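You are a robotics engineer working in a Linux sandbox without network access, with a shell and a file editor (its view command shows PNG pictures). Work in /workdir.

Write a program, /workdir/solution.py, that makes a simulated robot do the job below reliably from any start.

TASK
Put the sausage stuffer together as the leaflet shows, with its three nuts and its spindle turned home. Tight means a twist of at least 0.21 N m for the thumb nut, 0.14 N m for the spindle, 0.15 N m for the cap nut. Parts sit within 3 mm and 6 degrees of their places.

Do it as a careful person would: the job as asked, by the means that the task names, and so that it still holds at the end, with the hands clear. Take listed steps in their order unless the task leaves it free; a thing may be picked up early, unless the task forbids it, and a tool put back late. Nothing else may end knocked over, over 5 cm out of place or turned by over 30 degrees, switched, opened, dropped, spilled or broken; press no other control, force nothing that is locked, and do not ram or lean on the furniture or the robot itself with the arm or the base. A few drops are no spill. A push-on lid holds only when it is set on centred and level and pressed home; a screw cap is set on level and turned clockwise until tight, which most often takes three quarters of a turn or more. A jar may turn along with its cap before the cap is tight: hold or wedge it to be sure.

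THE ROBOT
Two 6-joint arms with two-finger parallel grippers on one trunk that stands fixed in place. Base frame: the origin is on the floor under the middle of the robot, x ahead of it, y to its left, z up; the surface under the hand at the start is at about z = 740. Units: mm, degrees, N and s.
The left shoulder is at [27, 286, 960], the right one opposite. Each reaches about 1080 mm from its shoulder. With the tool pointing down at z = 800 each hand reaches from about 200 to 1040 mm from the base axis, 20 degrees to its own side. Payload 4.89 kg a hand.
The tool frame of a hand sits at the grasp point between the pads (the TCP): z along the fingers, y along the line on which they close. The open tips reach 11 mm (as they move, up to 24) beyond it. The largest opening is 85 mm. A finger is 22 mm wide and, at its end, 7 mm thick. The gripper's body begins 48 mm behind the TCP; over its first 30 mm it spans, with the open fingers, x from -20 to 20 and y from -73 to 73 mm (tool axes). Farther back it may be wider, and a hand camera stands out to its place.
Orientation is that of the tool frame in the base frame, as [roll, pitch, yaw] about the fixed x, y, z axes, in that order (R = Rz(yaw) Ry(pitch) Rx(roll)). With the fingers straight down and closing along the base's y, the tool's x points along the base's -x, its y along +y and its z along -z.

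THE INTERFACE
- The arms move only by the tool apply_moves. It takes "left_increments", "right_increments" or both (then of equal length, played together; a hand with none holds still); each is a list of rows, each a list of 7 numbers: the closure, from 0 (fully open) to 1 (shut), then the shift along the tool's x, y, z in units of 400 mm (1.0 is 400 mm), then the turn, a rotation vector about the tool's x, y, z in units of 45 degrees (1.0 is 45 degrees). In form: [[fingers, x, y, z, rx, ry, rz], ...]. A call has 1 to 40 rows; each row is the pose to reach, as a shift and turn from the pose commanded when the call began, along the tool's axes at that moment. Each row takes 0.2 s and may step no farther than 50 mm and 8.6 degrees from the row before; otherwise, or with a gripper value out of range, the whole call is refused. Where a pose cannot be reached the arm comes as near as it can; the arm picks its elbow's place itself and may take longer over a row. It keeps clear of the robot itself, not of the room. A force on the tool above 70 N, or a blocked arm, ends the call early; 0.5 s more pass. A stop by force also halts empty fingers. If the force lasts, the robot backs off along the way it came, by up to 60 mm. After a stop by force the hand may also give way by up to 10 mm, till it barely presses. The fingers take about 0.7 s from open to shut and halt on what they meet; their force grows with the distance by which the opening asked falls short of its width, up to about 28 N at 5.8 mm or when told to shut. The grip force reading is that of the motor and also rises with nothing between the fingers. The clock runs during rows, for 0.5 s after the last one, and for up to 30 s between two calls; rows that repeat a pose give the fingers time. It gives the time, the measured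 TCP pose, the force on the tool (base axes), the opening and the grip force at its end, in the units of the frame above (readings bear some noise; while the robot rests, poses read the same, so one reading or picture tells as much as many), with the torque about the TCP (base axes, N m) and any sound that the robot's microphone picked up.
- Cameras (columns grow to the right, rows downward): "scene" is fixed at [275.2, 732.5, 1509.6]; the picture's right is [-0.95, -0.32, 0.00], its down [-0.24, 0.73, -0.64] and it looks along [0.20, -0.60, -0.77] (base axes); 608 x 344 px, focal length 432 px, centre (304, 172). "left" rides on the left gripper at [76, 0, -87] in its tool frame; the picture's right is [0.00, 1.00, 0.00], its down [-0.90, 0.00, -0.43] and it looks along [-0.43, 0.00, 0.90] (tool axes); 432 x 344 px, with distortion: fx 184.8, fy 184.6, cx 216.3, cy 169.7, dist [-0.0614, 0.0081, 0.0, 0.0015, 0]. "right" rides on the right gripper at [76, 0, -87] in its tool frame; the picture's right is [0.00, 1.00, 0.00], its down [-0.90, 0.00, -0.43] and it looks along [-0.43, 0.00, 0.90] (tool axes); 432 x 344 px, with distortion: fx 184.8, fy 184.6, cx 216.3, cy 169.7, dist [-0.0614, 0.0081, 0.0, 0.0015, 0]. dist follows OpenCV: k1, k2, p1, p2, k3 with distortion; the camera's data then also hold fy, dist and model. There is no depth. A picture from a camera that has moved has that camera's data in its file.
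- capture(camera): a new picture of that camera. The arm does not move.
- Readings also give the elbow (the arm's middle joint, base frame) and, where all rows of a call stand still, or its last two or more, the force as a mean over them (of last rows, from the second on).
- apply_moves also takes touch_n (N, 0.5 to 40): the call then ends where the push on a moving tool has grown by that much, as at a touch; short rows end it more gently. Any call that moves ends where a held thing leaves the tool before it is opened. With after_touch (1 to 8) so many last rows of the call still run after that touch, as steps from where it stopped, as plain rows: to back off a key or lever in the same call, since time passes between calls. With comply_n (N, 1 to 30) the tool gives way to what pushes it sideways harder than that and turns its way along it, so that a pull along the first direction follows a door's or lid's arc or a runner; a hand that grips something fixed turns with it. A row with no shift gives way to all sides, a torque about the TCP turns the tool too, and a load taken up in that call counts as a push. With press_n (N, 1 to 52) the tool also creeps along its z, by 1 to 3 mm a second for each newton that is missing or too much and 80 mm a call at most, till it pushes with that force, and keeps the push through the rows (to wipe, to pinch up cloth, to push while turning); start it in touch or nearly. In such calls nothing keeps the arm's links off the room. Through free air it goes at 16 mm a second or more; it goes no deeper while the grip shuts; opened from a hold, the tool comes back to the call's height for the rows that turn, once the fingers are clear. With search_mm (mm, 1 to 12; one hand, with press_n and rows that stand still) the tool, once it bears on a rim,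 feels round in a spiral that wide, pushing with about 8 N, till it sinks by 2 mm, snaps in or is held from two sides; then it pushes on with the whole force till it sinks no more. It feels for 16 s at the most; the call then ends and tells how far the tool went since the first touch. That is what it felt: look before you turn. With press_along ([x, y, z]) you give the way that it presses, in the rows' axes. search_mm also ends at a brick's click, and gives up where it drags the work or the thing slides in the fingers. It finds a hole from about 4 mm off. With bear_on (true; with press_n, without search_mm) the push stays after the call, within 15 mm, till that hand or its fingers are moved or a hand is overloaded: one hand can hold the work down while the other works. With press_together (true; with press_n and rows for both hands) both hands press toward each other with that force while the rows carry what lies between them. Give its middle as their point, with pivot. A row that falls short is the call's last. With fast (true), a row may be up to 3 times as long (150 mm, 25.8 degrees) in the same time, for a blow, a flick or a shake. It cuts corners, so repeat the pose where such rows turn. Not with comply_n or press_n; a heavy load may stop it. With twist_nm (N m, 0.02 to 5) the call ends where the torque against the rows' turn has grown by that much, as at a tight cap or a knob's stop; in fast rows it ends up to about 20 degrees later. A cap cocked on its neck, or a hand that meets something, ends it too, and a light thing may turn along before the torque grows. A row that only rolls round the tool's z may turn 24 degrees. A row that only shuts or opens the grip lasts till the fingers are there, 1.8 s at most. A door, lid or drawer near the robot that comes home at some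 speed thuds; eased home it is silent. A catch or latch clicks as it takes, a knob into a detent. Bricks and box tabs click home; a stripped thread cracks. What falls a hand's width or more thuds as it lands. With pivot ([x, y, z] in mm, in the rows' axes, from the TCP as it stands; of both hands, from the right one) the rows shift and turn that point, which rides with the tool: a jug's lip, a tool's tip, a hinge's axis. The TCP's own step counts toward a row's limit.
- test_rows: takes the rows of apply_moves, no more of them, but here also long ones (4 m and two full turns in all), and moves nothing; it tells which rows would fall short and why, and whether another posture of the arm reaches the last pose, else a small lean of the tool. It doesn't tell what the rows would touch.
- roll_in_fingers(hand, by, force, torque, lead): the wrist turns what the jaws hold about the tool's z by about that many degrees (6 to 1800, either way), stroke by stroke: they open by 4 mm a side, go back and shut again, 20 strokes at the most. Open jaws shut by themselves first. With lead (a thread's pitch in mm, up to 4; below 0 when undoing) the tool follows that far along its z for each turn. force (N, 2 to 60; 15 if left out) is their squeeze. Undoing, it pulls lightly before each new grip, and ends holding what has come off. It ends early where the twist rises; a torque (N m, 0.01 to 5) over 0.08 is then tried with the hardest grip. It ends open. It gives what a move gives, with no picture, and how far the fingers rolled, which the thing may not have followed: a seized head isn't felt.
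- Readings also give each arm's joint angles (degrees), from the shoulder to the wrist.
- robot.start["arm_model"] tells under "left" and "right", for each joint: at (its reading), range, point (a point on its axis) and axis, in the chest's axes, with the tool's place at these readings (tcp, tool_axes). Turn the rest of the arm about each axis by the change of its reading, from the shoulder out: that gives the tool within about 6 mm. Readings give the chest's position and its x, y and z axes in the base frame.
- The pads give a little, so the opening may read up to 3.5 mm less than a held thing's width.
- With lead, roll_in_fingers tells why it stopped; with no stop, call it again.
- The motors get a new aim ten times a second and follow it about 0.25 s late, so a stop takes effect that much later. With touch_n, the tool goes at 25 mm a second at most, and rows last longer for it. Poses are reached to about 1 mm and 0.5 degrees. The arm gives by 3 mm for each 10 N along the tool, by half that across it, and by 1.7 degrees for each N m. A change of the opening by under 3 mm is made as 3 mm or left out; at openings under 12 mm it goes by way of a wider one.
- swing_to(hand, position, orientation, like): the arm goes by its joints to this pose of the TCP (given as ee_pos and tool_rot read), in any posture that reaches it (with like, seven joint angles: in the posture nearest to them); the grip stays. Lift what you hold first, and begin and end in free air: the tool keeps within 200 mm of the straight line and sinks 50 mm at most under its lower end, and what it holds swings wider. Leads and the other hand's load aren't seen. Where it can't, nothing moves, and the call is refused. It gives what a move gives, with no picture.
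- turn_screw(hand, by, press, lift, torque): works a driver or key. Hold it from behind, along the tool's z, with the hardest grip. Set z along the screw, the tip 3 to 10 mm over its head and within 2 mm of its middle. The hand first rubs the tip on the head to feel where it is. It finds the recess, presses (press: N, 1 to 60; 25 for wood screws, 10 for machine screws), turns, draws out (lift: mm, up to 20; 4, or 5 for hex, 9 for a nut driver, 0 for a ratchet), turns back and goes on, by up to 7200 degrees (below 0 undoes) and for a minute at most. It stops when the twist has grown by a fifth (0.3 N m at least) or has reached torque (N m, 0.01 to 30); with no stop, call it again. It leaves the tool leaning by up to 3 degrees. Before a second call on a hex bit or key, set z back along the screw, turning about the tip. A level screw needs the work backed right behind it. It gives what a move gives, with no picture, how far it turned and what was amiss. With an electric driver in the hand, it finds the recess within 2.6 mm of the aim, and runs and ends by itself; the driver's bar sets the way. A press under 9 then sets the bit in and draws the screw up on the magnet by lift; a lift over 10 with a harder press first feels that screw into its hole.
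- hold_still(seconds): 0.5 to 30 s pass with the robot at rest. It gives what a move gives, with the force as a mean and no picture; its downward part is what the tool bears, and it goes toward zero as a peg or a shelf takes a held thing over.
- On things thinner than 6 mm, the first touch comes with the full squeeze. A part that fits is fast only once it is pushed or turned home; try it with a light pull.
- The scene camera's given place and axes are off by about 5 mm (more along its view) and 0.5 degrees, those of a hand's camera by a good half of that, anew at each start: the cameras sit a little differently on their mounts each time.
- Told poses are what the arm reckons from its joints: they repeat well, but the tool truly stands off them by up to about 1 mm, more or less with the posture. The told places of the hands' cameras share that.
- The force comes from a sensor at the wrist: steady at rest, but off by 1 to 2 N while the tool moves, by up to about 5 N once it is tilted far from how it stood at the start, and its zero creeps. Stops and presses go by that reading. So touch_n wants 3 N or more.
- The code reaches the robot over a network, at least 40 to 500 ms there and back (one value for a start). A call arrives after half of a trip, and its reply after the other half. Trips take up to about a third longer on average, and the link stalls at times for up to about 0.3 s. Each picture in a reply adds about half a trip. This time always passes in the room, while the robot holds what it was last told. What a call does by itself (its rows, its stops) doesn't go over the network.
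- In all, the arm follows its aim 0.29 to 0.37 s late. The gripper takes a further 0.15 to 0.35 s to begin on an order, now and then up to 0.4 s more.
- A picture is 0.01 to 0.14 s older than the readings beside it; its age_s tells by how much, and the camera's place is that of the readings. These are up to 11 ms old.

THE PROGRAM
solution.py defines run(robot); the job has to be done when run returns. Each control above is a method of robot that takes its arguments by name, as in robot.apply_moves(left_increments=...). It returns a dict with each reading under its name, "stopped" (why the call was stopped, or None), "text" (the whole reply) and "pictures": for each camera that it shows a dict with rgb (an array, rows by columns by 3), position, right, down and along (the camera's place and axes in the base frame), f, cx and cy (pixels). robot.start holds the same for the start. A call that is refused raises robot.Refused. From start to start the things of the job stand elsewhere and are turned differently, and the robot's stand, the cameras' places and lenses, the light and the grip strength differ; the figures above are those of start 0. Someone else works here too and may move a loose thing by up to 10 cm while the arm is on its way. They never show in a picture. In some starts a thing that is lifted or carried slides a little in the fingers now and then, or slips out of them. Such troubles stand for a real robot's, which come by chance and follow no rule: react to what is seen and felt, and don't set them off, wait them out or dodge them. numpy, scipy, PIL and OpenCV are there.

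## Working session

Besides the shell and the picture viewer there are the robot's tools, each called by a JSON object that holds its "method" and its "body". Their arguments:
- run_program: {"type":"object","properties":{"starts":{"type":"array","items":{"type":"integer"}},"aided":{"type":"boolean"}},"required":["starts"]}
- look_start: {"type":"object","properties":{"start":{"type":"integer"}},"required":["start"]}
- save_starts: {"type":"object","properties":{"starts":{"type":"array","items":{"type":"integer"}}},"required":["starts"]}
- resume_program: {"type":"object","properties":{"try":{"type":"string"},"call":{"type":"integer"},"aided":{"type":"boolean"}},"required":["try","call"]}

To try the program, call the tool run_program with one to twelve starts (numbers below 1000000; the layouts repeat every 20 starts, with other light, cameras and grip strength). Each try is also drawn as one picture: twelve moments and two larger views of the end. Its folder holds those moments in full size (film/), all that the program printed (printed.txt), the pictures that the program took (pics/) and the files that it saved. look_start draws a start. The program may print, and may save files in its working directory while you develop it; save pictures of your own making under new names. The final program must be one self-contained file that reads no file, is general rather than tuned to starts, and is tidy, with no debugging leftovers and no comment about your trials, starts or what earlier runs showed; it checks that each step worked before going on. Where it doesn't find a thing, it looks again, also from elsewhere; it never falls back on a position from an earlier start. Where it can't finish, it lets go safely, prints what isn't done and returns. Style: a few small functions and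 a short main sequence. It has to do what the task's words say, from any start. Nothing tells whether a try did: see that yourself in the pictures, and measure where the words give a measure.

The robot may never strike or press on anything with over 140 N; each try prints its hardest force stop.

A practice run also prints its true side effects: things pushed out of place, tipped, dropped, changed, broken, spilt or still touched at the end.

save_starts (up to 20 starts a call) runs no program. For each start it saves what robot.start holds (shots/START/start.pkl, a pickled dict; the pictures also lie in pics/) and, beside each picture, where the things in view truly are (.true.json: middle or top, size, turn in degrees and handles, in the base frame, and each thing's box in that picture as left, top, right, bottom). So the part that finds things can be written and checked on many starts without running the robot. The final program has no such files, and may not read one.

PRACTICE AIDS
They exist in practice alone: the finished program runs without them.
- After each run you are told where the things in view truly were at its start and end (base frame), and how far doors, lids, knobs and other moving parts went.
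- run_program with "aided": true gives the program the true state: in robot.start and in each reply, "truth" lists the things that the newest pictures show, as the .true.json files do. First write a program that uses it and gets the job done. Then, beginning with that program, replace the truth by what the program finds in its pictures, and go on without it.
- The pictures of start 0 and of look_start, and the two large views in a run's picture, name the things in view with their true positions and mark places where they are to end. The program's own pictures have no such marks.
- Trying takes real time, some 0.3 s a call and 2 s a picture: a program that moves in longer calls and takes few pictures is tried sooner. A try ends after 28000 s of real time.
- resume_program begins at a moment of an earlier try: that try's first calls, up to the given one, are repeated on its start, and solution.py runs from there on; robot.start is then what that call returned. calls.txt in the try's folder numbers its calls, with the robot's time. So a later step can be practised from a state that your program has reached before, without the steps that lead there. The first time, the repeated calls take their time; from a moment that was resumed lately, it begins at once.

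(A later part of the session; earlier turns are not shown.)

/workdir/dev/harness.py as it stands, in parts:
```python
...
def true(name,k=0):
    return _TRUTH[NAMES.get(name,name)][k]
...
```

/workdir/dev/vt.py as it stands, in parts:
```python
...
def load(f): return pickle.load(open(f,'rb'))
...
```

```bash
cd /workdir && cat src/c_vision.py src/e_arm.py dev/harness.py dev/tl.py
```

```text
# ---------------------------------------------------------------- fitting models to pictures

CAMERA = shift(76, 0, -86.6) @ turn(Z * 90) @ turn(X * -25.5)


class View:
    """A picture with its camera's pose, and the tool's pose and solids when it was taken."""

    def __init__(self, picture, mount=np.zeros(6), tool=None, hand=()):
        self.rgb, self.tool, self.hand, self.mount = picture["rgb"], tool, list(hand), mount
        self.told = shift(picture["position"])
        self.told[:3, :3] = np.column_stack([picture["right"], picture["down"], picture["along"]])
        if tool is not None:
            self.told = tool @ CAMERA
        self.focal = np.array([picture["f"], picture.get("fy", picture["f"])])
        self.centre = np.array([picture["cx"], picture["cy"]]) - 0.5
        self.lens = picture.get("dist", np.zeros(5))
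        self.smooth = cv2.GaussianBlur(np.sqrt(self.rgb.astype(np.float32) / 255), (0, 0), 0.6)

    def camera(self, mount=None):
        mount = self.mount if mount is None else mount
        return self.told @ shift(mount[:3]) @ turn(mount[3:])

    def pixels(self, points, mount=None):
        q = carry(inverse(self.camera(mount)), points)
        x, y = np.clip(np.moveaxis(q[..., :2] / np.maximum(q[..., 2:], 1), -1, 0), -2.5, 2.5)
        k1, k2, p1, p2, k3 = self.lens
        r2 = x * x + y * y
        gain = 1 + r2 * (k1 + r2 * (k2 + r2 * k3))
        bent = [x * gain + 2 * p1 * x * y + p2 * (r2 + 2 * x * x), y * gain + p1 * (r2 + 2 * y * y) + 2 * p2 * x * y]
        return np.stack(bent, -1) * self.focal + self.centre

    def shows(self, points, solids=()):
        """Whether each point is in the picture and not behind the hand or one of the solids."""
        pixels = self.pixels(points)
        seen = ((pixels > 4) & (pixels < np.array(self.rgb.shape[1::-1]) - 5)).all(-1)
        for solid in [*solids, *self.hand]:
            seen[seen] = ~solid.hides(points[seen], place_of(self.camera()))
        return seen

    def sample(self, image, pixels):
        pixels = pixels.astype(np.float32)
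        return cv2.remap(image, pixels[..., 0], pixels[..., 1], cv2.INTER_LINEAR, borderMode=cv2.BORDER_REPLICATE)


def visible_edges(view, solids, others):
    """Points on the solids' visible edges, the edges' directions in the picture, and weights."""
    rows = np.vstack([solid.edges(place_of(view.camera())) for solid in solids])
    rows = rows[view.shows(rows[:, :3], [*solids, *others])]
    pixels = view.pixels(rows[:, :3])
    along = unit(view.pixels(rows[:, :3] + rows[:, 3:6] * 0.2) - pixels)
    outline = rows[:, 6] > 0
    apart = pixels[:, None] - pixels[outline]
    across = np.abs(apart[..., 0] * along[:, None, 1] - apart[..., 1] * along[:, None, 0])
    crowded = ((across < 2.5) & (np.linalg.norm(apart, axis=-1) < 5) & (np.abs(along @ along[outline].T) > 0.9)).any(1)
    keep = outline | ~crowded
    return rows[keep, :3], along[keep], np.where(outline, 1.0, 0.3)[keep]


def nearest_edges(view, pixels, along, reach):
    """The strongest colour edge within `reach` pixels across each model edge: place, normal, clearness."""
    normal = along[:, ::-1] * [-1, 1]
    steps = np.arange(-reach - 1, reach + 1.01, 0.25)
    lines = pixels[:, None] + normal[:, None] * steps[:, None]
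    profile = sum(view.sample(view.smooth, lines + k * along[:, None]) for k in (-1, 0, 1)) / 3
    slope = np.linalg.norm(profile[:, 4:] - profile[:, :-4], axis=2)
    before, here, after, steps = slope[:, :-2], slope[:, 1:-1], slope[:, 2:], steps[3:-3]
    peaks = here * (here >= before) * (here > after) * np.exp(-0.5 * (steps / reach) ** 2)
    best = np.arange(len(pixels)), peaks.argmax(1)
    fine = (before[best] - after[best]) / (before[best] - 2 * here[best] + after[best] - 1e-9) / 8
    offset = steps[best[1]] + np.clip(fine, -0.25, 0.25)
    return pixels + normal * offset[:, None], normal, np.clip((peaks[best] - 0.015) / 0.04, 0, 1)


def fit(solids, pose, views, spread, others=(), reaches=(5, 3, 2, 1.5), mount_spread=1e-3):
    """Moves the solids from `pose` till their edges lie on those in the views.

    `spread` is how far they may shift along and turn about the base's axes. With a `mount_spread` the
    camera's seat on the hand is corrected too. Gives the pose and the share of the edges that were met.
    """
    pivot = shift(np.mean([carry(pose, place_of(solid.pose)) for solid in solids], axis=0))
    stiffness = 0.5 / np.hstack([spread, np.ones(6) * mount_spread]) ** 2
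    change, mount = np.zeros(12), views[0].mount.copy()

    def posed(x):
        return pivot @ shift(x[:3]) @ turn(x[3:6]) @ inverse(pivot) @ pose

    def misses(x):
        return np.hstack([((view.pixels(carry(posed(x), points), mount + x[6:]) - found) * normal).sum(1)
                          for view, points, found, normal in matches])

    for reach in reaches:
        matches, weights, clear = [], [], []
        for view in views:
            points, along, weight = visible_edges(view, moved(solids, posed(change)), others)
            if len(points):
                found, normal, clearness = nearest_edges(view, view.pixels(points), along, reach)
                matches.append((view, carry(inverse(posed(change)), points), found, normal))
                weights, clear = np.hstack([weights, weight]), np.hstack([clear, clearness])
        if len(weights) < 12:
            return pose, 0.0
        miss, step = misses(change), np.zeros(12)
        slopes = np.column_stack([(misses(change + 0.01 * axis) - miss) / 0.01 if k < 1e5 else 0 * miss
                                  for axis, k in zip(np.eye(12), stiffness)])
        for width in (1.0, 0.7, 0.5, 0.4, 0.4, 0.4):
            trust = weights * clear / (1 + ((miss + slopes @ step) / (width * reach)) ** 2) ** 2
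            step = -np.linalg.solve(slopes.T @ (slopes * trust[:, None]) + np.diag(stiffness),
                                    slopes.T @ (trust * miss) + stiffness * change)
        change = change + step
        views[0].mount[:] = mount + change[6:]
    met = clear * np.exp(-0.5 * ((miss + slopes @ step) / 0.7) ** 2)
    return posed(change), float(weights @ met / weights.sum())


# ---------------------------------------------------------------- moving an arm

class Arm:
    """One arm, moved to poses in the base frame."""

    def __init__(self, robot, side):
        self.robot, self.side, self.sign = robot, side, 1 if side == "left" else -1
        self.mount = np.zeros(6)
        self.read(robot.start)
        self.closure = 0.0

    def read(self, reply):
        self.pose = shift(reply[self.side + "_ee_pos"])
        self.pose[:3, :3] = Rotation.from_euler("xyz", reply[self.side + "_tool_rot"], degrees=True).as_matrix()
        self.aim = self.pose
        self.opening, self.force = reply[self.side + "_width"], np.array(reply[self.side + "_contact_force"])
        self.reply = reply
        return reply

    def wrist(self, pose):
        """The pose's lean, its yaw, and the wrist's angle for it, which is 0 with the camera toward the arm."""
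        lean = swing(-Z, pose[:3, 2])
        out = pose[:2, 3] - [60, 420 * self.sign]
        middle = azimuth(out) + self.sign * np.degrees(np.arcsin(133 / max(np.linalg.norm(out), 140))) + 180
        angle = (azimuth((turn(-lean) @ pose)[:3, 0]) - middle + 180) % 360 - 180
        return lean, middle + angle, angle

    def path(self, goal, step):
        """Poses on a straight line to the goal that keep the wrist within its range."""
        (lean0, yaw0, _), (lean1, yaw1, _) = self.wrist(self.aim), self.wrist(goal)
        start, way = place_of(self.aim), place_of(goal) - place_of(self.aim)
        count = int(max(np.linalg.norm(way) / step, (abs(yaw1 - yaw0) + np.linalg.norm(lean1 - lean0)) / 8)) + 1
        return [downward(start + way * t, yaw0 + (yaw1 - yaw0) * t, lean0 + (lean1 - lean0) * t)
                for t in np.arange(1, count + 1) / count]

    def rows(self, poses):
        steps = [inverse(self.aim) @ pose for pose in poses]
        return {self.side + "_increments": [[self.closure, *map(float, place_of(s) / 400), *map(float, turn_of(s) / 45)] for s in steps]}

    def play(self, poses, **options):
        return self.read(self.robot.apply_moves(**self.rows(poses), **options))

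    def move(self, goal, step=40, rest=0, **options):
        """Goes straight to the goal; tells whether it got there without being stopped."""
        poses = self.path(goal, step)
        while poses:
            batch, poses = poses[:18], poses[18:]
            if self.play(batch + ([] if poses else batch[-1:] * rest), **options)["stopped"]:
                return False
            if np.linalg.norm(place_of(self.pose) - place_of(batch[-1])) > 12:
                raise Failed(f"the {self.side} arm doesn't reach its aim")
            if poses or not rest:
                self.aim = batch[-1]
        return True

    def slide(self, way, **options):
        return self.move(shift(way) @ self.aim, **options)

    def settle(self, goal, within=0.35):
        """Goes to the goal in free air and corrects what is left."""
        for _ in range(3):
            self.move(goal, rest=2)
            left = inverse(goal) @ self.pose
            if np.linalg.norm(place_of(left)) < within and np.linalg.norm(turn_of(left)) < within:
                break

    def fingers(self, opening):
        self.closure = float(np.clip(1 - opening / 85, 0, 1))
        self.play([self.aim] * 2)

    def press(self, way, force, search=None, rows=3):
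        """Pushes along a direction of the base frame, with `search` feeling for a hole that far round."""
        options = {"search_mm": search} if search else {}
        return self.play([self.aim] * rows, press_n=force, press_along=(way @ self.aim[:3, :3]).tolist(), **options)

    def look(self):
        picture = self.robot.capture(camera=self.side)["pictures"][self.side]
        return View(picture, self.mount, self.pose, moved(hand_solids(self.opening)[:-2], self.pose))


# ======== development harness
import pickle, os, sys, time as _t
np.set_printoptions(precision=2, suppress=True, linewidth=160)
_N=[0]; _ROBOT=[None]; _TRUTH={}
NAMES={'stand':'stuffer stand','tube':'stuffing tube','clip':'locking clip','ring':'sealing ring','barrel':'filled barrel','cover':'barrel cover'}
def true(name,k=0):
    return _TRUTH[NAMES.get(name,name)][k]
def _note(r):
    got={}
    for t in r.get('truth') or []: got.setdefault(t['name'],[]).append(t)
    _TRUTH.update(got)
class Spy:
    def __init__(s,robot): s.r=robot; s.start=robot.start; s.Refused=robot.Refused; s.n=0; _note(robot.start)
    def __getattr__(s,name):
        f=getattr(s.r,name)
        def g(**kw):
            r=f(**kw); s.n+=1; _note(r)
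            extra={k:(np.round(v,2).tolist() if isinstance(v,(list,float)) else v) for k,v in kw.items() if not k.endswith('increments')}
            side=kw.get('hand') or ('left' if 'left_increments' in kw else 'right')
            if name not in('capture','test_rows') and (extra or r['stopped']):
                known=('time_s','left_','right_','chest','left joints','right joints','truth')
                txt=' | '.join(l for l in r['text'].split('\n') if l and not l.startswith(known))
                print(f"  #{s.n} {name} {side} {extra} p={r[side+'_ee_pos']} f={r[side+'_contact_force']} t={r[side+'_wrist_torque']} w={r[side+'_width']} :: {txt}")
            else:
                for l in r.get('text','').split('\n'):
                    if 'sound' in l or 'heard' in l: print(f'  #{s.n}',l)
            return r
        return g
def overlay(view,solids,others=(),s=3):
    pts,_,w=visible_edges(view,solids,others)
    uv=view.pixels(pts) if len(pts) else np.array([[216,170.]])
    c=(uv.min(0)+uv.max(0))/2; h=int(np.clip((uv.max(0)-uv.min(0)).max()/2+12,50,170)); s=420/(2*h)
    M=np.array([[-s,0,210+s*c[0]],[0,-s,210+s*c[1]]])
    im=cv2.warpAffine(view.rgb,M,(420,420),flags=cv2.INTER_CUBIC); im=np.clip(255*(im/255.)**0.7,0,255).astype(np.uint8)
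    for p,k in zip(uv@M[:,:2].T+M[:,2],w): cv2.circle(im,(int(p[0]*16),int(p[1]*16)),14,(0,255,255) if k>.5 else (255,0,255),-1,cv2.LINE_AA,4)
    return im
def show(label,view,solids,others=()):
    im=overlay(view,solids,others); _N[0]+=1
    cv2.putText(im,'%d %s'%(_N[0],label),(3,14),0,0.5,(255,255,0),1); cv2.imwrite('d%03d.png'%_N[0],im[:,:,::-1])
    pickle.dump(dict(label=label,view={k:v for k,v in view.__dict__.items() if k in('rgb','tool','mount','told','focal','centre','lens')},hand=[h.__dict__ for h in view.hand],solids=[h.__dict__ for h in solids],others=[h.__dict__ for h in others]),open('d%03d.pkl'%_N[0],'wb'))
def ps(pose): return '%s %s'%(np.round(place_of(pose),1),np.round(Rotation.from_matrix(pose[:3,:3]).as_euler('xyz',degrees=True),1))
def shot(robot,cam,name):
    cv2.imwrite(name+'.png',robot.capture(camera=cam)['pictures'][cam]['rgb'][:,:,::-1])
FLAT=[3,3,0.5,1e-3,1e-3,3]
def calibrate(arm,stand):
    views=[]
    for yaw in (80,180,280):
        arm.move(downward(place_of(stand)*[1,1,0]+Z*975-heading(yaw)*20,yaw),rest=3); views.append(arm.look())
    stand,q=fit(SHAPES['stand'],stand,views,FLAT,reaches=(7,5,4,3,2,1.5,1.5),mount_spread=[4,4,6,.5,.5,.5])
    print('calib',ps(stand),q,arm.mount); pickle.dump((stand,arm.mount),open('calib_%s.pkl'%arm.side,'wb')); return stand
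def up(arm,h): arm.slide(Z*(h-arm.aim[2,3]))
def travel(arm,goal,h=1000):
    up(arm,h); arm.move(shift(0,0,h-goal[2,3])@goal)
def hover(arm,pt,yaw,h=70,back=35):
    arm.move(downward(pt-heading(yaw)*back+Z*h,yaw),rest=3); return arm.look()
def locate(arm,name,pose,spread,yaw=180,h=75):
    c=carry(pose,np.mean([place_of(s.pose) for s in SHAPES[name]],0))
    travel(arm,downward(c,yaw),max(arm.aim[2,3],980))
    V=[hover(arm,c,yaw,h,75),hover(arm,c,yaw,h,-15)]
    p,q=fit(SHAPES[name],pose,V,spread); print(name,ps(p),p[:3,2],round(q,2)); show(name,V[0],moved(SHAPES[name],p)); return p
def inhand(arm,name,held,spread=[3]*6):
    v=arm.look(); p,q=fit(SHAPES[name],arm.pose@held,[v],spread); h=inverse(arm.pose)@p
    print('held',name,ps(held),'->',ps(h),round(q,2)); show('held '+name,v,moved(SHAPES[name],p)); return h,v
def grab(arm,G,width):
    arm.move(shift(Z*50)@G); arm.fingers(width); arm.settle(shift(Z*25)@G); arm.move(G,touch_n=6); arm.fingers(0); print('w',arm.opening)
def T0(name,k=0):
    t=true(name,k); return shift(*t['centre'][:2],t['foot_top_z'][0])@turn(Z*t['yaw'])
def camgo(A,target,az,el,dist,lift=0):
    along=heading(az)*np.cos(np.radians(el))-Z*np.sin(np.radians(el)); pos=np.asarray(target,float)-along*dist
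    along=heading(az)*np.cos(np.radians(el-lift))-Z*np.sin(np.radians(el-lift)); r=heading(az+90)
    C=shift(pos); C[:3,:3]=np.column_stack([r,np.cross(along,r),along]); A.move(C@inverse(CAMERA),rest=3); return A.look()
def put(A,name,held,seat,yaw,above,h=1030,force=8):
    T=downward([0,0,0],yaw); T=shift(place_of(seat)-place_of(T@held))@T
    travel(A,T,h); A.move(shift(Z*(above+20))@T); A.settle(shift(Z*above)@T); inhand(A,name,held)
    A.move(shift(-Z*10)@T,touch_n=5); print('left',ps(inverse(T)@A.pose)); return T
```

```bash
cd /workdir && cat dev/t1.py dev/t2.py dev/off.py dm.sh; head -c 5000 runs/010_start19/printed.txt
```

```text
def run(robot):
    robot=Spy(robot)
    L=Arm(robot,'left'); R=Arm(robot,'right')
    stand=T0('stand')@shift(0,17.5,0); sy=azimuth(stand[:3,0])
    R.move(downward([450,-450,1080],180))
    L.move(downward([*stand[:2,3],1050],180)); stand=calibrate(L,stand)
    S=moved(SHAPES['stand'],stand)
    t=true('tube'); c=np.array(t['centre']); fw=heading(t['yaw']+90)
    tube=locate(L,'tube',shift(c)@turn(swing(Z,-fw))@shift(0,0,-53.5),[5]*6,azimuth(fw)+90)
    ax=tube[:3,2]; g=carry(tube,Z*61.5); yaw=azimuth(-ax)+1
    yaw=azimuth(ax)
    G=downward(g,yaw); G=shift(g)@turn(swing(G[:3,0],ax))@shift(-g)@G@shift(0,0,9-tip_reach(18))
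    grab(L,G,36)
    held=inverse(L.pose)@tube; L.slide(Z*60,rest=2); h2,v=inhand(L,'tube',held)
    seat=stand@OUTLET@shift(0,0,-25.5); a=seat[:3,2]
    T=downward([0,0,0],azimuth(a)); T=turn(swing((T@held)[:3,2],a))@T; T=shift(place_of(seat)-place_of(T@held))@T
    travel(L,shift(a*32)@T); L.move(shift(a*32+Z*20)@T); L.settle(shift(a*32)@T)
    inhand(L,'tube',held)
    L.move(shift(-a*3)@T,touch_n=5); print('left',ps(inverse(T)@L.pose))
    if np.linalg.norm(place_of(inverse(T)@L.pose))>10: L.press(-a,8,4); print('left',ps(inverse(T)@L.pose))
    L.press(-a,8); print('left',ps(inverse(T)@L.pose))
    inhand(L,'tube',held)
    L.fingers(36); L.slide(Z*70,rest=2); v=L.look(); show('after',v,moved(SHAPES['tube'],seat)+S)
    print(true('tube'),carry(seat,Z*53.5)); print('CALL',robot.n)
    # clip
    clip=locate(L,'clip',T0('clip'),[3,3,.5,3,3,3],azimuth(T0('clip')[:3,0])+180,85)
    G=clip@downward([0,0,58-16+tip_reach(5)],180); grab(L,G,24)
    held=inverse(L.pose)@clip; L.slide(Z*60,rest=2); h2,v=inhand(L,'clip',held)
    seat=stand@shift(0,-76.45,11); T=seat@inverse(held)
    travel(L,T); L.move(shift(Z*60)@T); L.settle(shift(Z*36)@T); inhand(L,'clip',held)
    L.move(shift(-Z*3)@T,touch_n=5); print('left',ps(inverse(T)@L.pose))
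    if np.linalg.norm(place_of(inverse(T)@L.pose))>20: L.press(-Z,8,4); print('left',ps(inverse(T)@L.pose))
    L.press(-Z,12); print('left',ps(inverse(T)@L.pose))
    L.fingers(24); L.slide(Z*70,rest=2); v=L.look(); show('after',v,moved(SHAPES['clip'],seat)+S)
    print(true('clip'),carry(seat,Z*29)); print('CALL',robot.n)
    # ring
    ring=locate(L,'ring',T0('ring'),FLAT)
    yaw=azimuth(T0('ring')[:3,0])+180
    G=downward(place_of(ring)+heading(yaw+90)*35+Z*(tip_reach(10)+0.5),yaw); grab(L,G,26)
    held=inverse(L.pose)@ring; L.slide(Z*60,rest=2); held,v=inhand(L,'ring',held,[3,3,3,8,8,.001])
    seat=stand@shift(0,0,52); T=downward([0,0,0],sy+180+45); T=shift(place_of(seat)-place_of(T@held))@T
    travel(L,T); L.move(shift(Z*50)@T); L.settle(shift(Z*25)@T); inhand(L,'ring',held,[3,3,3,8,8,.001])
    L.move(T,touch_n=4); print('left',ps(inverse(T)@L.pose)); L.slide(Z*0.7)
    L.fingers(20); L.slide(Z*70,rest=2); v=L.look(); show('after',v,moved(SHAPES['ring'],seat)+S)
    print(true('ring'),carry(seat,Z*2.5)); print('CALL',robot.n)
    # barrel
    L.fingers(85)
    barrel=locate(L,'barrel',T0('barrel'),FLAT,h=120)
    G=downward(place_of(barrel)+Z*(85-30+tip_reach(80)),180); grab(L,G,85)
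    held=inverse(L.pose)@barrel; L.slide(Z*60,rest=2); print(L.force); h2,v=inhand(L,'barrel',held)
    seat=stand@shift(0,0,57); T=downward([0,0,0],sy+180+50); T=shift(place_of(seat)-place_of(T@held))@T
    travel(L,T,1030); L.move(shift(Z*50)@T); L.settle(shift(Z*15)@T); inhand(L,'barrel',held)
    L.move(shift(-Z*3)@T,touch_n=5); print('left',ps(inverse(T)@L.pose))
    if np.linalg.norm(place_of(inverse(T)@L.pose))>3: L.press(-Z,8,4); print('left',ps(inverse(T)@L.pose))
    L.fingers(85); L.slide(Z*100,rest=2); v=L.look(); show('after',v,moved(SHAPES['barrel'],seat)+S)
    print(true('barrel'),carry(seat,Z*42.5)); print('CALL',robot.n)
    up(L,1080); L.move(downward([450,500,1080],180))
def run(robot):
    robot=Spy(robot); print(os.getcwd(),os.path.exists('/workdir/tmp/m19.npy'),robot.start.keys())
    L=Arm(robot,'left'); R=Arm(robot,'right'); R.mount[:]=[-0.18,-0.9,6.37,0.2,0.35,0.16]
    stand=shift(637.3,147.1,740)@turn(Z*-71.9); sy=-71.9; S=moved(SHAPES['stand'],stand)
    L.move(downward([520,330,1000],-90),rest=2)
    R.move(downward([330,150,1050],180)); v=camgo(R,[520,300,1080],35,15,260); show('hand',v,moved(hand_solids(85),L.pose)); print(ps(L.pose))
    L.move(downward([520,330,1000],180),rest=2); v=R.look(); show('hand',v,moved(hand_solids(85),L.pose)); print(ps(L.pose))
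    L.move(downward([520,330,1000],125),rest=2); L.fingers(20); v=R.look(); show('hand',v,moved(hand_solids(20),L.pose)); print(ps(L.pose))
    L.move(downward([450,500,1080],180))
    c=carry(stand,np.array([0,-76,32]))
    R.move(downward([*(c-heading(sy+90)*60)[:2],1000],sy-90))
    v=camgo(R,c,sy+90,30,150); show('clip',v,moved(SHAPES['clip'],stand@shift(0,-76.45,14)))
    R.move(downward([*(c-heading(sy+90)*60)[:2],1000],sy-90))
    R.move(downward([500,-60,1000],180)); R.look()
    P=lambda *a: shift(*a)
    piston=locate(R,'piston',P(482,-79,744),FLAT)
    grab(R,downward(place_of(piston)+Z*(38-16+tip_reach(20)),180),40); held=inverse(R.pose)@piston; R.slide(Z*60,rest=2); print(R.force); inhand(R,'piston',held)
    T=put(R,'piston',held,stand@shift(0,0,110),sy+180+90,38)
    R.press(-Z,10); print('left',ps(inverse(T)@R.pose))
    R.fingers(32); R.slide(Z*80,rest=2); show('after',R.look(),moved(SHAPES['piston'],shift(*stand[:2,3],true('piston')['foot_top_z'][0]))); print(true('piston')); print('CALL',robot.n)
    R.fingers(85)
    cover=locate(R,'cover',P(671,-97,744),FLAT)
    grab(R,downward(place_of(cover)+Z*(12+tip_reach(40)),180),58); held=inverse(R.pose)@cover; R.slide(Z*60,rest=2); print(R.force); inhand(R,'cover',held)
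    T=put(R,'cover',held,stand@shift(0,0,136),sy+180+90,15)
    R.press(-Z,10); print('left',ps(inverse(T)@R.pose))
    R.fingers(55); R.slide(Z*80,rest=2); show('after',R.look(),moved(SHAPES['cover'],shift(*stand[:2,3],true('cover')['foot_top_z'][0]))); print(true('cover')); print('CALL',robot.n)
    R.fingers(85)
    yoke=locate(R,'yoke',P(607,-252,744)@turn(Z*-5),FLAT,h=100)
    grab(R,yoke@downward([0,0,3+tip_reach(30)],180),48); held=inverse(R.pose)@yoke; R.slide(Z*100,rest=2); print(R.force); inhand(R,'yoke',held)
    T=put(R,'yoke',held,stand@shift(0,0,158),sy+180,33)
    if np.linalg.norm(place_of(inverse(T)@R.pose))>20: R.press(-Z,8,4); print('left',ps(inverse(T)@R.pose))
    R.press(-Z,10); print('left',ps(inverse(T)@R.pose))
    R.fingers(48); R.slide(Z*80,rest=2); show('after',R.look(),moved(SHAPES['yoke'],stand@shift(0,0,true('yoke')['foot_top_z'][0]-740))); print(true('yoke')); print('CALL',robot.n)
"""offline helpers: exec the sources + harness"""
import glob,pickle,sys,os
for _f in sorted(glob.glob('/workdir/src/*.py'))+['/workdir/dev/harness.py']: exec(compile(open(_f).read(),_f,'exec'))
def _sol(d):
    s=Solid.__new__(Solid); s.__dict__.update(d); return s
def loadd(run,n):
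    d=pickle.load(open(glob.glob('/workdir/runs/%s*/d%03d.pkl'%(run,n))[0],'rb')); v=View.__new__(View); v.__dict__.update(d['view'])
    v.smooth=cv2.GaussianBlur(np.sqrt(v.rgb.astype(np.float32)/255),(0,0),0.6); v.hand=[_sol(h) for h in d['hand']]
    return v,[_sol(h) for h in d['solids']],[_sol(h) for h in d['others']]
def loadp(f,mount):
    d=pickle.load(open(f,'rb')); T=shift(d['p']); T[:3,:3]=d['R']
    return View(d['pic'],np.array(mount,float),T,moved(hand_solids(d.get('w',85))[:-2],T))
def mont(ims,cols,out='/workdir/tmp/a.png'):
    w=max(i.shape[1] for i in ims);h=max(i.shape[0] for i in ims); cols=min(cols,len(ims))
    W=np.zeros((h*((len(ims)+cols-1)//cols),w*cols,3),np.uint8)
    for k,i in enumerate(ims): W[(k//cols)*h:(k//cols)*h+i.shape[0],(k%cols)*w:(k%cols)*w+i.shape[1]]=i
    cv2.imwrite(out,W[:,:,::-1])
def fitdims(build,x0,sig,views,reaches=(4,3,2,1.5,1.5,1.2)):
    """build(x,k) -> solids in the world for view k"""
    x=np.array(x0,float); x0=x.copy(); sig=np.array(sig,float)
    for reach in reaches:
        M=[]
        for k,v in enumerate(views):
            S=build(x,k); eye=place_of(v.camera()); pts,along,w=visible_edges(v,S,())
            found,normal,cl=nearest_edges(v,v.pixels(pts),along,reach); M.append((pts,found,normal,w*cl))
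        def res(x):
            out=[]
            for k,(v,(pts,found,normal,w)) in enumerate(zip(views,M)):
                allp=np.vstack([s.edges(place_of(v.camera())) for s in build(x,k)])[:,:3]
                i=np.linalg.norm(allp[None]-pts[:,None],axis=2).argmin(1); d=allp[i]-pts; d[np.linalg.norm(d,axis=1)>0.01]=0
                out.append(((v.pixels(pts+d)-found)*normal).sum(1))
            return np.hstack(out)
        W=np.hstack([m[3] for m in M]); r=res(x); J=np.column_stack([(res(x+e*1e-4)-r)/1e-4 for e in np.eye(len(x))]); dx=0*x
        for it in range(8):
            w=W/(1+((r+J@dx)/(0.4*reach))**2)**2; H=J.T@(J*w[:,None])+np.diag(.3/sig**2); dx=-np.linalg.solve(H,J.T@(w*r)+.3*(x-x0)/sig**2)
        x=x+dx
    e=r+J@dx; return x,np.sqrt((w*e*e).sum()/w.sum())
#!/bin/bash
# dm.sh run first last [cols] [scale]
cd /workdir; d=$(ls -d runs/$1* | head -1); f=""; for i in $(seq $2 $3); do n=$d/$(printf d%03d.png $i); [ -f $n ] && f="$f $n"; done
python3 - ${4:-4} ${5:-1} $f <<'P'
import sys,cv2,numpy as np
c=int(sys.argv[1]); s=float(sys.argv[2]); ims=[cv2.resize(cv2.imread(f),None,fx=s,fy=s,interpolation=cv2.INTER_AREA) for f in sys.argv[3:]]
c=min(c,len(ims))
while len(ims)%c: ims.append(ims[0]*0)
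cv2.imwrite('tmp/a.png',np.vstack([np.hstack(ims[i:i+c]) for i in range(0,len(ims),c)]))
P
/workdir/runs/010_start19 True dict_keys(['stopped', 'text', 'time_s', 'left_ee_pos', 'left_tool_rot', 'left_contact_force', 'left_wrist_torque', 'left_width', 'left_finger_force', 'left_joint angles', 'left_elbow', 'right_ee_pos', 'right_tool_rot', 'right_contact_force', 'right_wrist_torque', 'right_width', 'right_finger_force', 'right_joint angles', 'right_elbow', "left joints allow a turn about the tool's z of", 'chest position', 'chest axes', 'truth', 'pictures', 'arm_model'])
[ 520.8  330.8 1000. ] [179.9   0.3 -90.1]
[ 520.3  329.9 1000.1] [-180.     0.  -179.7]
[ 520.3  329.9 1000.1] [180.    0.  125.1]
piston [480.9 -79.  744.3] [0. 0. 0.] [0. 0. 1.] 0.76
  #28 apply_moves right {'touch_n': 6} p=[480.9, -78.6, 790.9] f=[0.0, -0.8, 0.3] t=[0.13, 0.02, 0.03] w=40.3 :: 
w 22.1
[-0.3  0.4 -0.7]
held piston [-0.  -0.4 46.6] [180.    0.  179.7] -> [-0.2  0.1 46.9] [179.1   0.3 179.7] 0.72
held piston [-0.  -0.4 46.6] [180.    0.  179.7] -> [-0.2  0.2 47.2] [-179.2    0.2  179.7] 0.65
  #37 apply_moves right {'touch_n': 5} p=[637.0, 147.4, 898.6] f=[0.2, 0.2, 1.2] t=[-0.02, 0.01, 0.01] w=22.1 :: stopped in row 2 (right hand): the force on the tool changed by as much as was asked; the commanded pose now lies on the row's line, as far along as the tool got
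left [ 0.2  0.  -2. ] [-0.1 -0.2  0.1]
  #38 apply_moves right {'press_n': 10, 'press_along': [0.0, -0.0, 1.0]} p=[637.0, 147.4, 898.5] f=[-0.9, -0.7, 8.4] t=[-0.08, 0.1, 0.0] w=22.1 :: 
left [ 0.2  0.  -1.9] [-0.1 -0.3  0.1]
{'name': 'piston', 'centre': [638.0, 148.0, 871.0], 'size': [73.0, 73.0, 38.0], 'yaw': -77.0, 'tilt': 0, 'foot_top_z': [852.0, 890.0]}
CALL 41
cover [669.9 -97.4 743.6] [ 0.  0. -0.] [0. 0. 1.] 0.61
  #54 apply_moves right {'touch_n': 6} p=[670.0, -97.3, 778.1] f=[0.0, -0.2, 0.6] t=[0.04, 0.02, 0.02] w=58.4 :: 
w 39.6
[ 0.  -0.3 -0.6]
held cover [ 0.1 -0.1 34.8] [-180.    -0.2  179.7] -> [-0.   0.2 34.9] [179.5  -0.1 179.7] 0.65
held cover [ 0.1 -0.1 34.8] [-180.    -0.2  179.7] -> [ 0.4  0.1 34.6] [179.9  -0.4 179.7] 0.61
  #65 apply_moves right {'touch_n': 5} p=[637.2, 147.4, 910.3] f=[0.3, 0.3, 0.9] t=[0.01, 0.02, 0.03] w=39.6 :: stopped in row 1 (right hand): the force on the tool changed by as much as was asked; the commanded pose now lies on the row's line, as far along as the tool got
left [0.1 0.3 0.5] [ 0.1 -0.1  0.1]
  #66 apply_moves right {'press_n': 10, 'press_along': [0.0, 0.0, 1.0]} p=[637.2, 147.5, 910.3] f=[-0.4, -0.6, 7.8] t=[-0.07, 0.15, 0.03] w=39.6 :: 
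left [0.1 0.4 0.5] [ 0.1 -0.1  0.1]
{'name': 'barrel cover', 'centre': [638.0, 147.0, 887.0], 'size': [86.0, 86.0, 22.0], 'yaw': -77.0, 'tilt': 0, 'foot_top_z': [876.0, 898.0]}
CALL 69
yoke [ 606.3 -252.2  743.5] [ 0.  0. -5.] [0. 0. 1.] 0.85
  #82 apply_moves right {'touch_n': 6} p=[606.7, -251.7, 770.6] f=[-0.1, -1.1, 0.0] t=[0.16, -0.02, 0.03] w=47.9 :: 
w 30.0
[-0.4 -0.2 -1.4]
held yoke [ 0.5 -0.8 27.1] [179.7  -0.3 179.6] -> [ 0.3  0.2 27.2] [180.    0.2 179.8] 0.81
held yoke [ 0.5 -0.8 27.1] [179.7  -0.3 179.6] -> [ 0.1 -0.1 26.9] [ 178.6   -0.3 -179.9] 0.71
  #93 apply_moves right {'touch_n': 5} p=[638.2, 146.4, 936.9] f=[0.0, -0.7, -0.4] t=[0.04, 0.01, 0.0] w=30.0 :: stopped in row 2 (right hand): the force on the tool changed by as much as was asked; the commanded pose now lies on the row's line, as far along as the tool got
left [ -0.5  -0.1 -11.8] [-0.2  0.1  0.1]
  #94 apply_moves right {'press_n': 10, 'press_along': [-0.0, -0.0, 1.0]} p=[638.3, 146.5, 936.7] f=[-0.6, -0.6, 7.7] t=[-0.14, 0.08, -0.01] w=30.0 :: 
left [ -0.4  -0.  -11.6] [-0.4 -0.1  0.2]
{'name': 'yoke', 'centre': [639.0, 147.0, 918.0], 'size': [164.0, 30.0, 16.0], 'yaw': -72.0, 'tilt': 0, 'foot_top_z': [910.0, 926.0]}
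CALL 97
```

```bash
cd /workdir && ./dm.sh 010 1 20 5 0.8; ls runs/010_start19 runs/010_start19/film runs/010_start19/pics | head -120; tail -5 runs/010_start19/calls.txt
```

```text
runs/010_start19:
calls.txt
d001.pkl
d001.png
d002.pkl
d002.png
d003.pkl
d003.png
d004.pkl
d004.png
d005.pkl
d005.png
d006.pkl
d006.png
d007.pkl
d007.png
d008.pkl
d008.png
d009.pkl
d009.png
d010.pkl
d010.png
d011.pkl
d011.png
d012.pkl
d012.png
d013.pkl
d013.png
d014.pkl
d014.png
d015.pkl
d015.png
d016.pkl
d016.png
film
film.png
pics
printed.txt
solution.py

runs/010_start19/film:
00_0s.png
01_21s.png
02_43s.png
03_60s.png
04_83s.png
05_100s.png
06_126s.png
07_149s.png
08_188s.png
09_222s.png
10_277s.png
11_310s.png

runs/010_start19/pics:
150_right.json
150_right.png
153_right.json
153_right.png
156_right.json
156_right.png
161_right.json
161_right.png
164_right.json
164_right.png
168_right.json
168_right.png
170_right.json
170_right.png
180_right.json
180_right.png
186_right.json
186_right.png
192_right.json
192_right.png
197_right.json
197_right.png
199_right.json
199_right.png
209_right.json
209_right.png
217_right.json
217_right.png
222_right.json
222_right.png
228_right.json
228_right.png
230_right.json
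230_right.png
240_right.json
240_right.png
247_right.json
247_right.png
253_right.json
253_right.png
211 305.0 s apply_moves
212 306.3 s apply_moves
213 308.6 s apply_moves
214 310.3 s apply_moves
215 310.4 s capture
```

View /workdir/tmp/a.png

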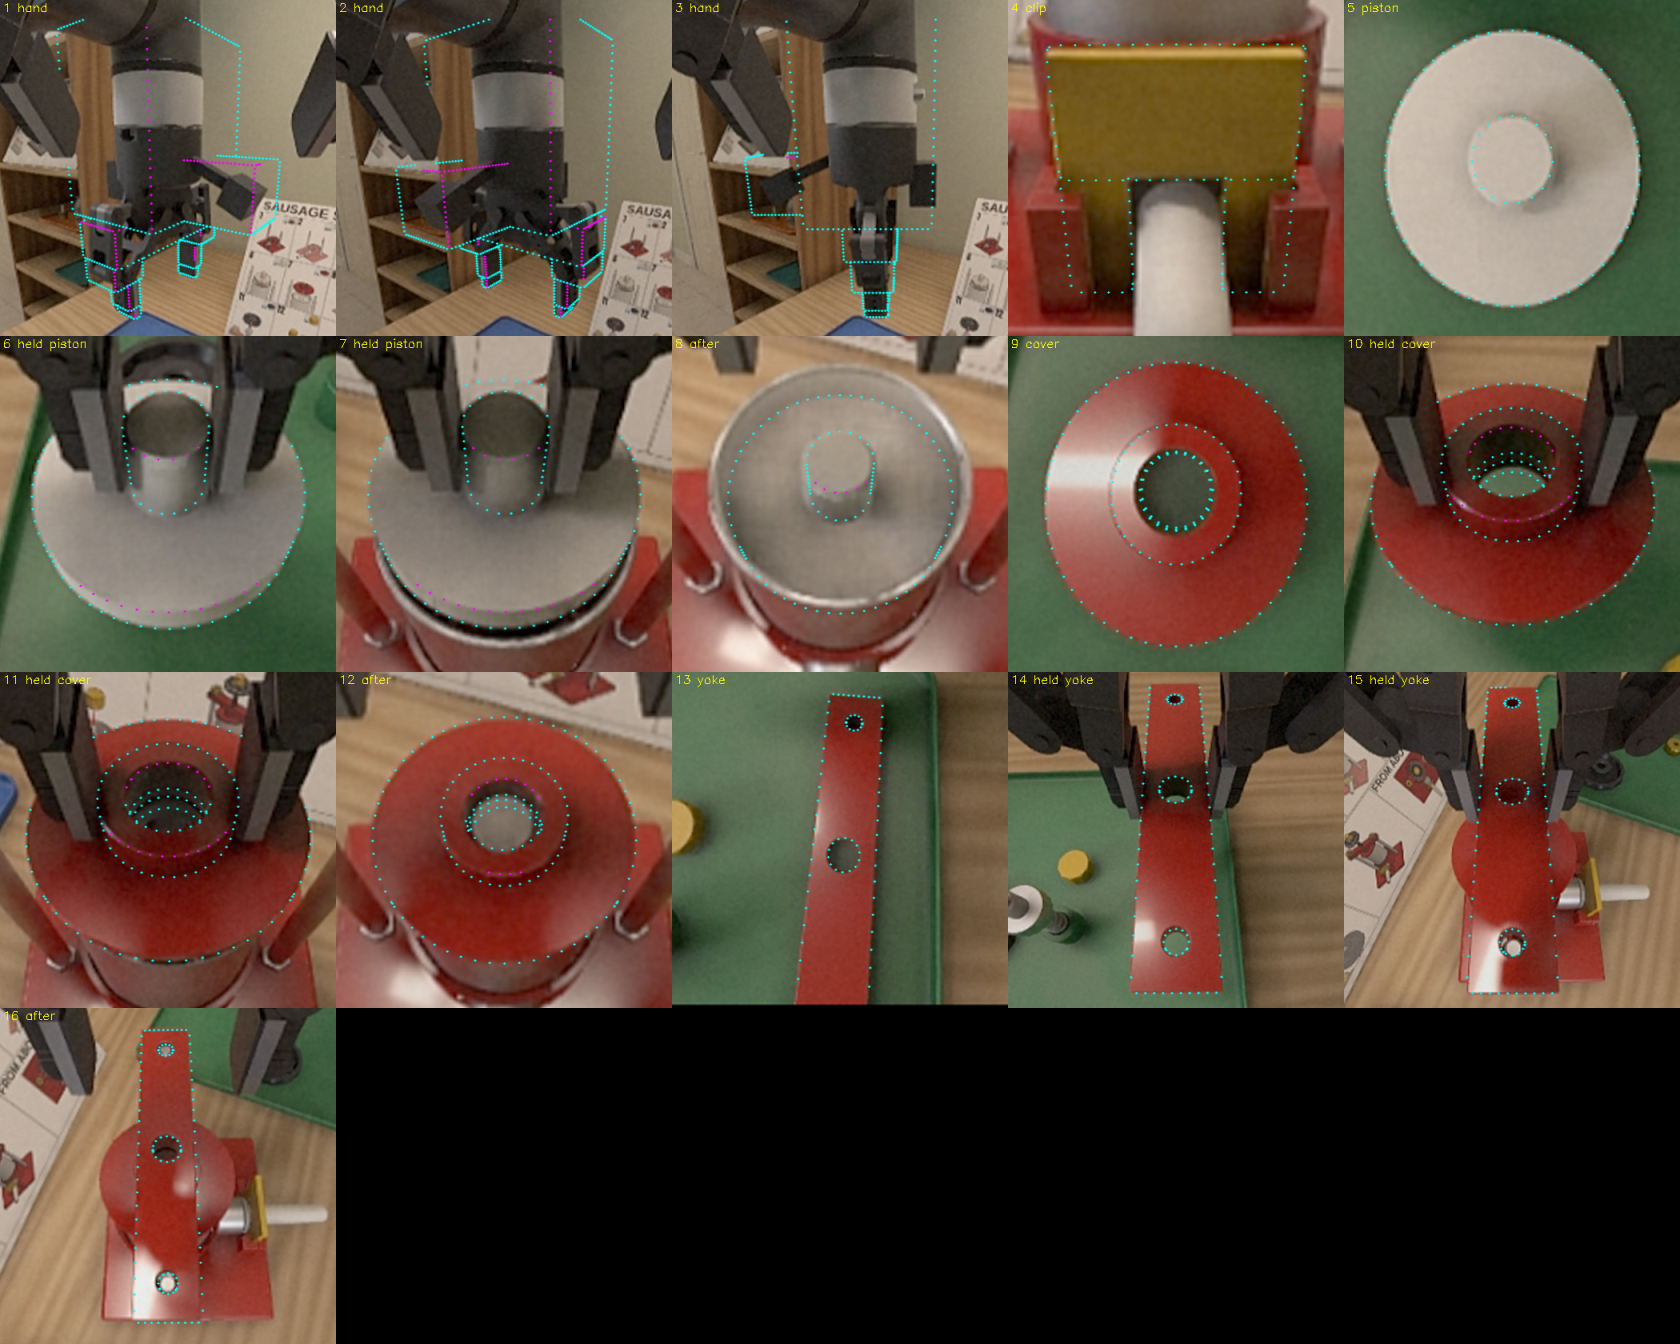

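```bash
cd /workdir && python3 - <<'P'
import json,glob
d=json.load(open(glob.glob('shots/19/pics/*scene*.true.json')[0]))
for t in (d if isinstance(d,list) else d.get('things',d)): print(t)
P
ls runs/00[5-7]*/ | head -100; python3 - <<'P'
import cv2,numpy as np
a=cv2.imread('/workdir/runs/010_start19/pics/253_right.png'); b=cv2.imread('/workdir/runs/010_start19/pics/161_right.png')
A=cv2.resize(a,None,fx=2.2,fy=2.2,interpolation=cv2.INTER_CUBIC); B=cv2.resize(b,None,fx=2.2,fy=2.2,interpolation=cv2.INTER_CUBIC)
cv2.imwrite('/workdir/tmp/a.png',np.hstack([A,B]))
P
```

```text
{'name': 'stuffer stand', 'centre': [622.0, 142.0, 833.0], 'size': [180.0, 155.0, 186.0], 'yaw': -72.0, 'tilt': 0, 'foot_top_z': [740.0, 926.0], 'box': [244, 113, 315, 190]}
{'name': 'sealing ring', 'centre': [495.0, 499.0, 754.0], 'size': [80.0, 80.0, 5.0], 'yaw': -90.0, 'tilt': 0, 'foot_top_z': [752.0, 757.0], 'box': [168, 113, 192, 131]}
{'name': 'filled barrel', 'centre': [672.0, 496.0, 786.0], 'size': [80.0, 80.0, 85.0], 'yaw': -125.0, 'tilt': 0, 'foot_top_z': [744.0, 829.0], 'box': [206, 72, 231, 106]}
{'name': 'piston', 'centre': [482.0, -79.0, 763.0], 'size': [73.0, 73.0, 38.0], 'yaw': -95.0, 'tilt': 0, 'foot_top_z': [744.0, 782.0], 'box': [285, 219, 310, 244]}
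{'name': 'barrel cover', 'centre': [671.0, -97.0, 755.0], 'size': [86.0, 86.0, 22.0], 'yaw': -95.0, 'tilt': 0, 'foot_top_z': [744.0, 766.0], 'box': [331, 184, 359, 208]}
{'name': 'yoke', 'centre': [607.0, -252.0, 752.0], 'size': [164.0, 30.0, 16.0], 'yaw': -5.0, 'tilt': 0, 'foot_top_z': [744.0, 760.0], 'box': [347, 221, 395, 263]}
{'name': 'hand grip', 'centre': [575.0, -83.0, 752.0], 'size': [76.0, 76.0, 16.0], 'yaw': -95.0, 'tilt': 0, 'foot_top_z': [744.0, 760.0], 'box': [308, 202, 333, 225]}
{'name': 'stuffing tube', 'centre': [635.0, 376.0, 764.0], 'size': [32.0, 107.0, 32.0], 'yaw': -90.0, 'tilt': 5, 'foot_top_z': [746.0, 781.0], 'box': [221, 107, 248, 128]}
{'name': 'locking clip', 'centre': [496.0, 374.0, 773.0], 'size': [51.0, 5.0, 58.0], 'yaw': -90.0, 'tilt': 0, 'foot_top_z': [744.0, 802.0], 'box': [195, 128, 209, 148]}
{'name': 'thumb nut', 'centre': [464.0, -173.0, 750.0], 'size': [30.0, 30.0, 13.0], 'yaw': -95.0, 'tilt': 0, 'foot_top_z': [744.0, 757.0], 'box': [311, 251, 322, 262]}
{'name': 'thumb nut', 'centre': [451.0, -231.0, 750.0], 'size': [30.0, 30.0, 13.0], 'yaw': -143.0, 'tilt': 0, 'foot_top_z': [744.0, 757.0], 'box': [323, 268, 334, 279]}
{'name': 'spindle', 'centre': [570.0, -162.0, 793.0], 'size': [28.0, 28.0, 98.0], 'yaw': -95.0, 'tilt': 0, 'foot_top_z': [744.0, 842.0], 'box': [335, 214, 345, 230]}
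{'name': 'cap nut', 'centre': [619.0, -167.0, 752.0], 'size': [27.0, 27.0, 17.0], 'yaw': -6.0, 'tilt': 0, 'foot_top_z': [744.0, 761.0], 'box': [347, 216, 356, 226]}
{'name': 'salt shaker', 'centre': [850.0, -620.0, 898.0], 'size': [42.0, 42.0, 68.0], 'yaw': -90.0, 'tilt': 0, 'foot_top_z': [864.0, 932.0], 'box': [538, 237, 562, 259]}
{'name': 'spindle tray', 'centre': [570.0, -157.0, 753.0], 'size': [280.0, 320.0, 26.0], 'yaw': -95.0, 'tilt': 0, 'foot_top_z': [740.0, 766.0], 'box': [268, 172, 408, 289]}
{'name': 'sausage stuffer leaflet', 'centre': [873.0, 178.0, 873.0], 'size': [420.0, 193.0, 265.0], 'yaw': -90.0, 'tilt': 0, 'foot_top_z': [740.0, 1005.0], 'box': [263, 18, 394, 165]}
runs/005_start19/:
barrel_side.pkl
barrel_side.png
barrel_top.pkl
barrel_top.png
calls.txt
cap_side.pkl
cap_side.png
cap_top.pkl
cap_top.png
clip_side.pkl
clip_side.png
clip_top.pkl
clip_top.png
cover_side.pkl
cover_side.png
cover_top.pkl
cover_top.png
film
film.png
grip_side.pkl
grip_side.png
grip_top.pkl
grip_top.png
nut_side.pkl
nut_side.png
nut_top.pkl
nut_top.png
pics
piston_side.pkl
piston_side.png
piston_top.pkl
piston_top.png
printed.txt
ring_side.pkl
ring_side.png
ring_top.pkl
ring_top.png
solution.py
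spindle_side.pkl
spindle_side.png
spindle_top.pkl
spindle_top.png
stand_front.pkl
stand_front.png
stand_out_25.pkl
stand_out_25.png
stand_out_55.pkl
stand_out_55.png
stand_out_side.pkl
stand_out_side.png
stand_out_top.pkl
stand_out_top.png
stand_top0.pkl
stand_top0.png
stand_top1.pkl
stand_top1.png
tube_side.pkl
tube_side.png
tube_top.pkl
tube_top.png
yoke_side.pkl
yoke_side.png
yoke_top.pkl
yoke_top.png

runs/006_start19/:
calls.txt
film
film.png
pics
printed.txt
solution.py

runs/007_start19/:
calls.txt
film
film.png
l_o0.pkl
l_o0.png
l_o1.pkl
l_o1.png
l_o2.pkl
l_o2.png
l_o3.pkl
l_o3.png
l_o4.pkl
l_o4.png
l_o5.pkl
l_o5.png
l_v0.pkl
l_v0.png
l_v1.pkl
l_v1.png
l_v2.pkl
l_v2.png
l_v3.pkl
l_v3.png
l_v4.pkl
l_v4.png
```

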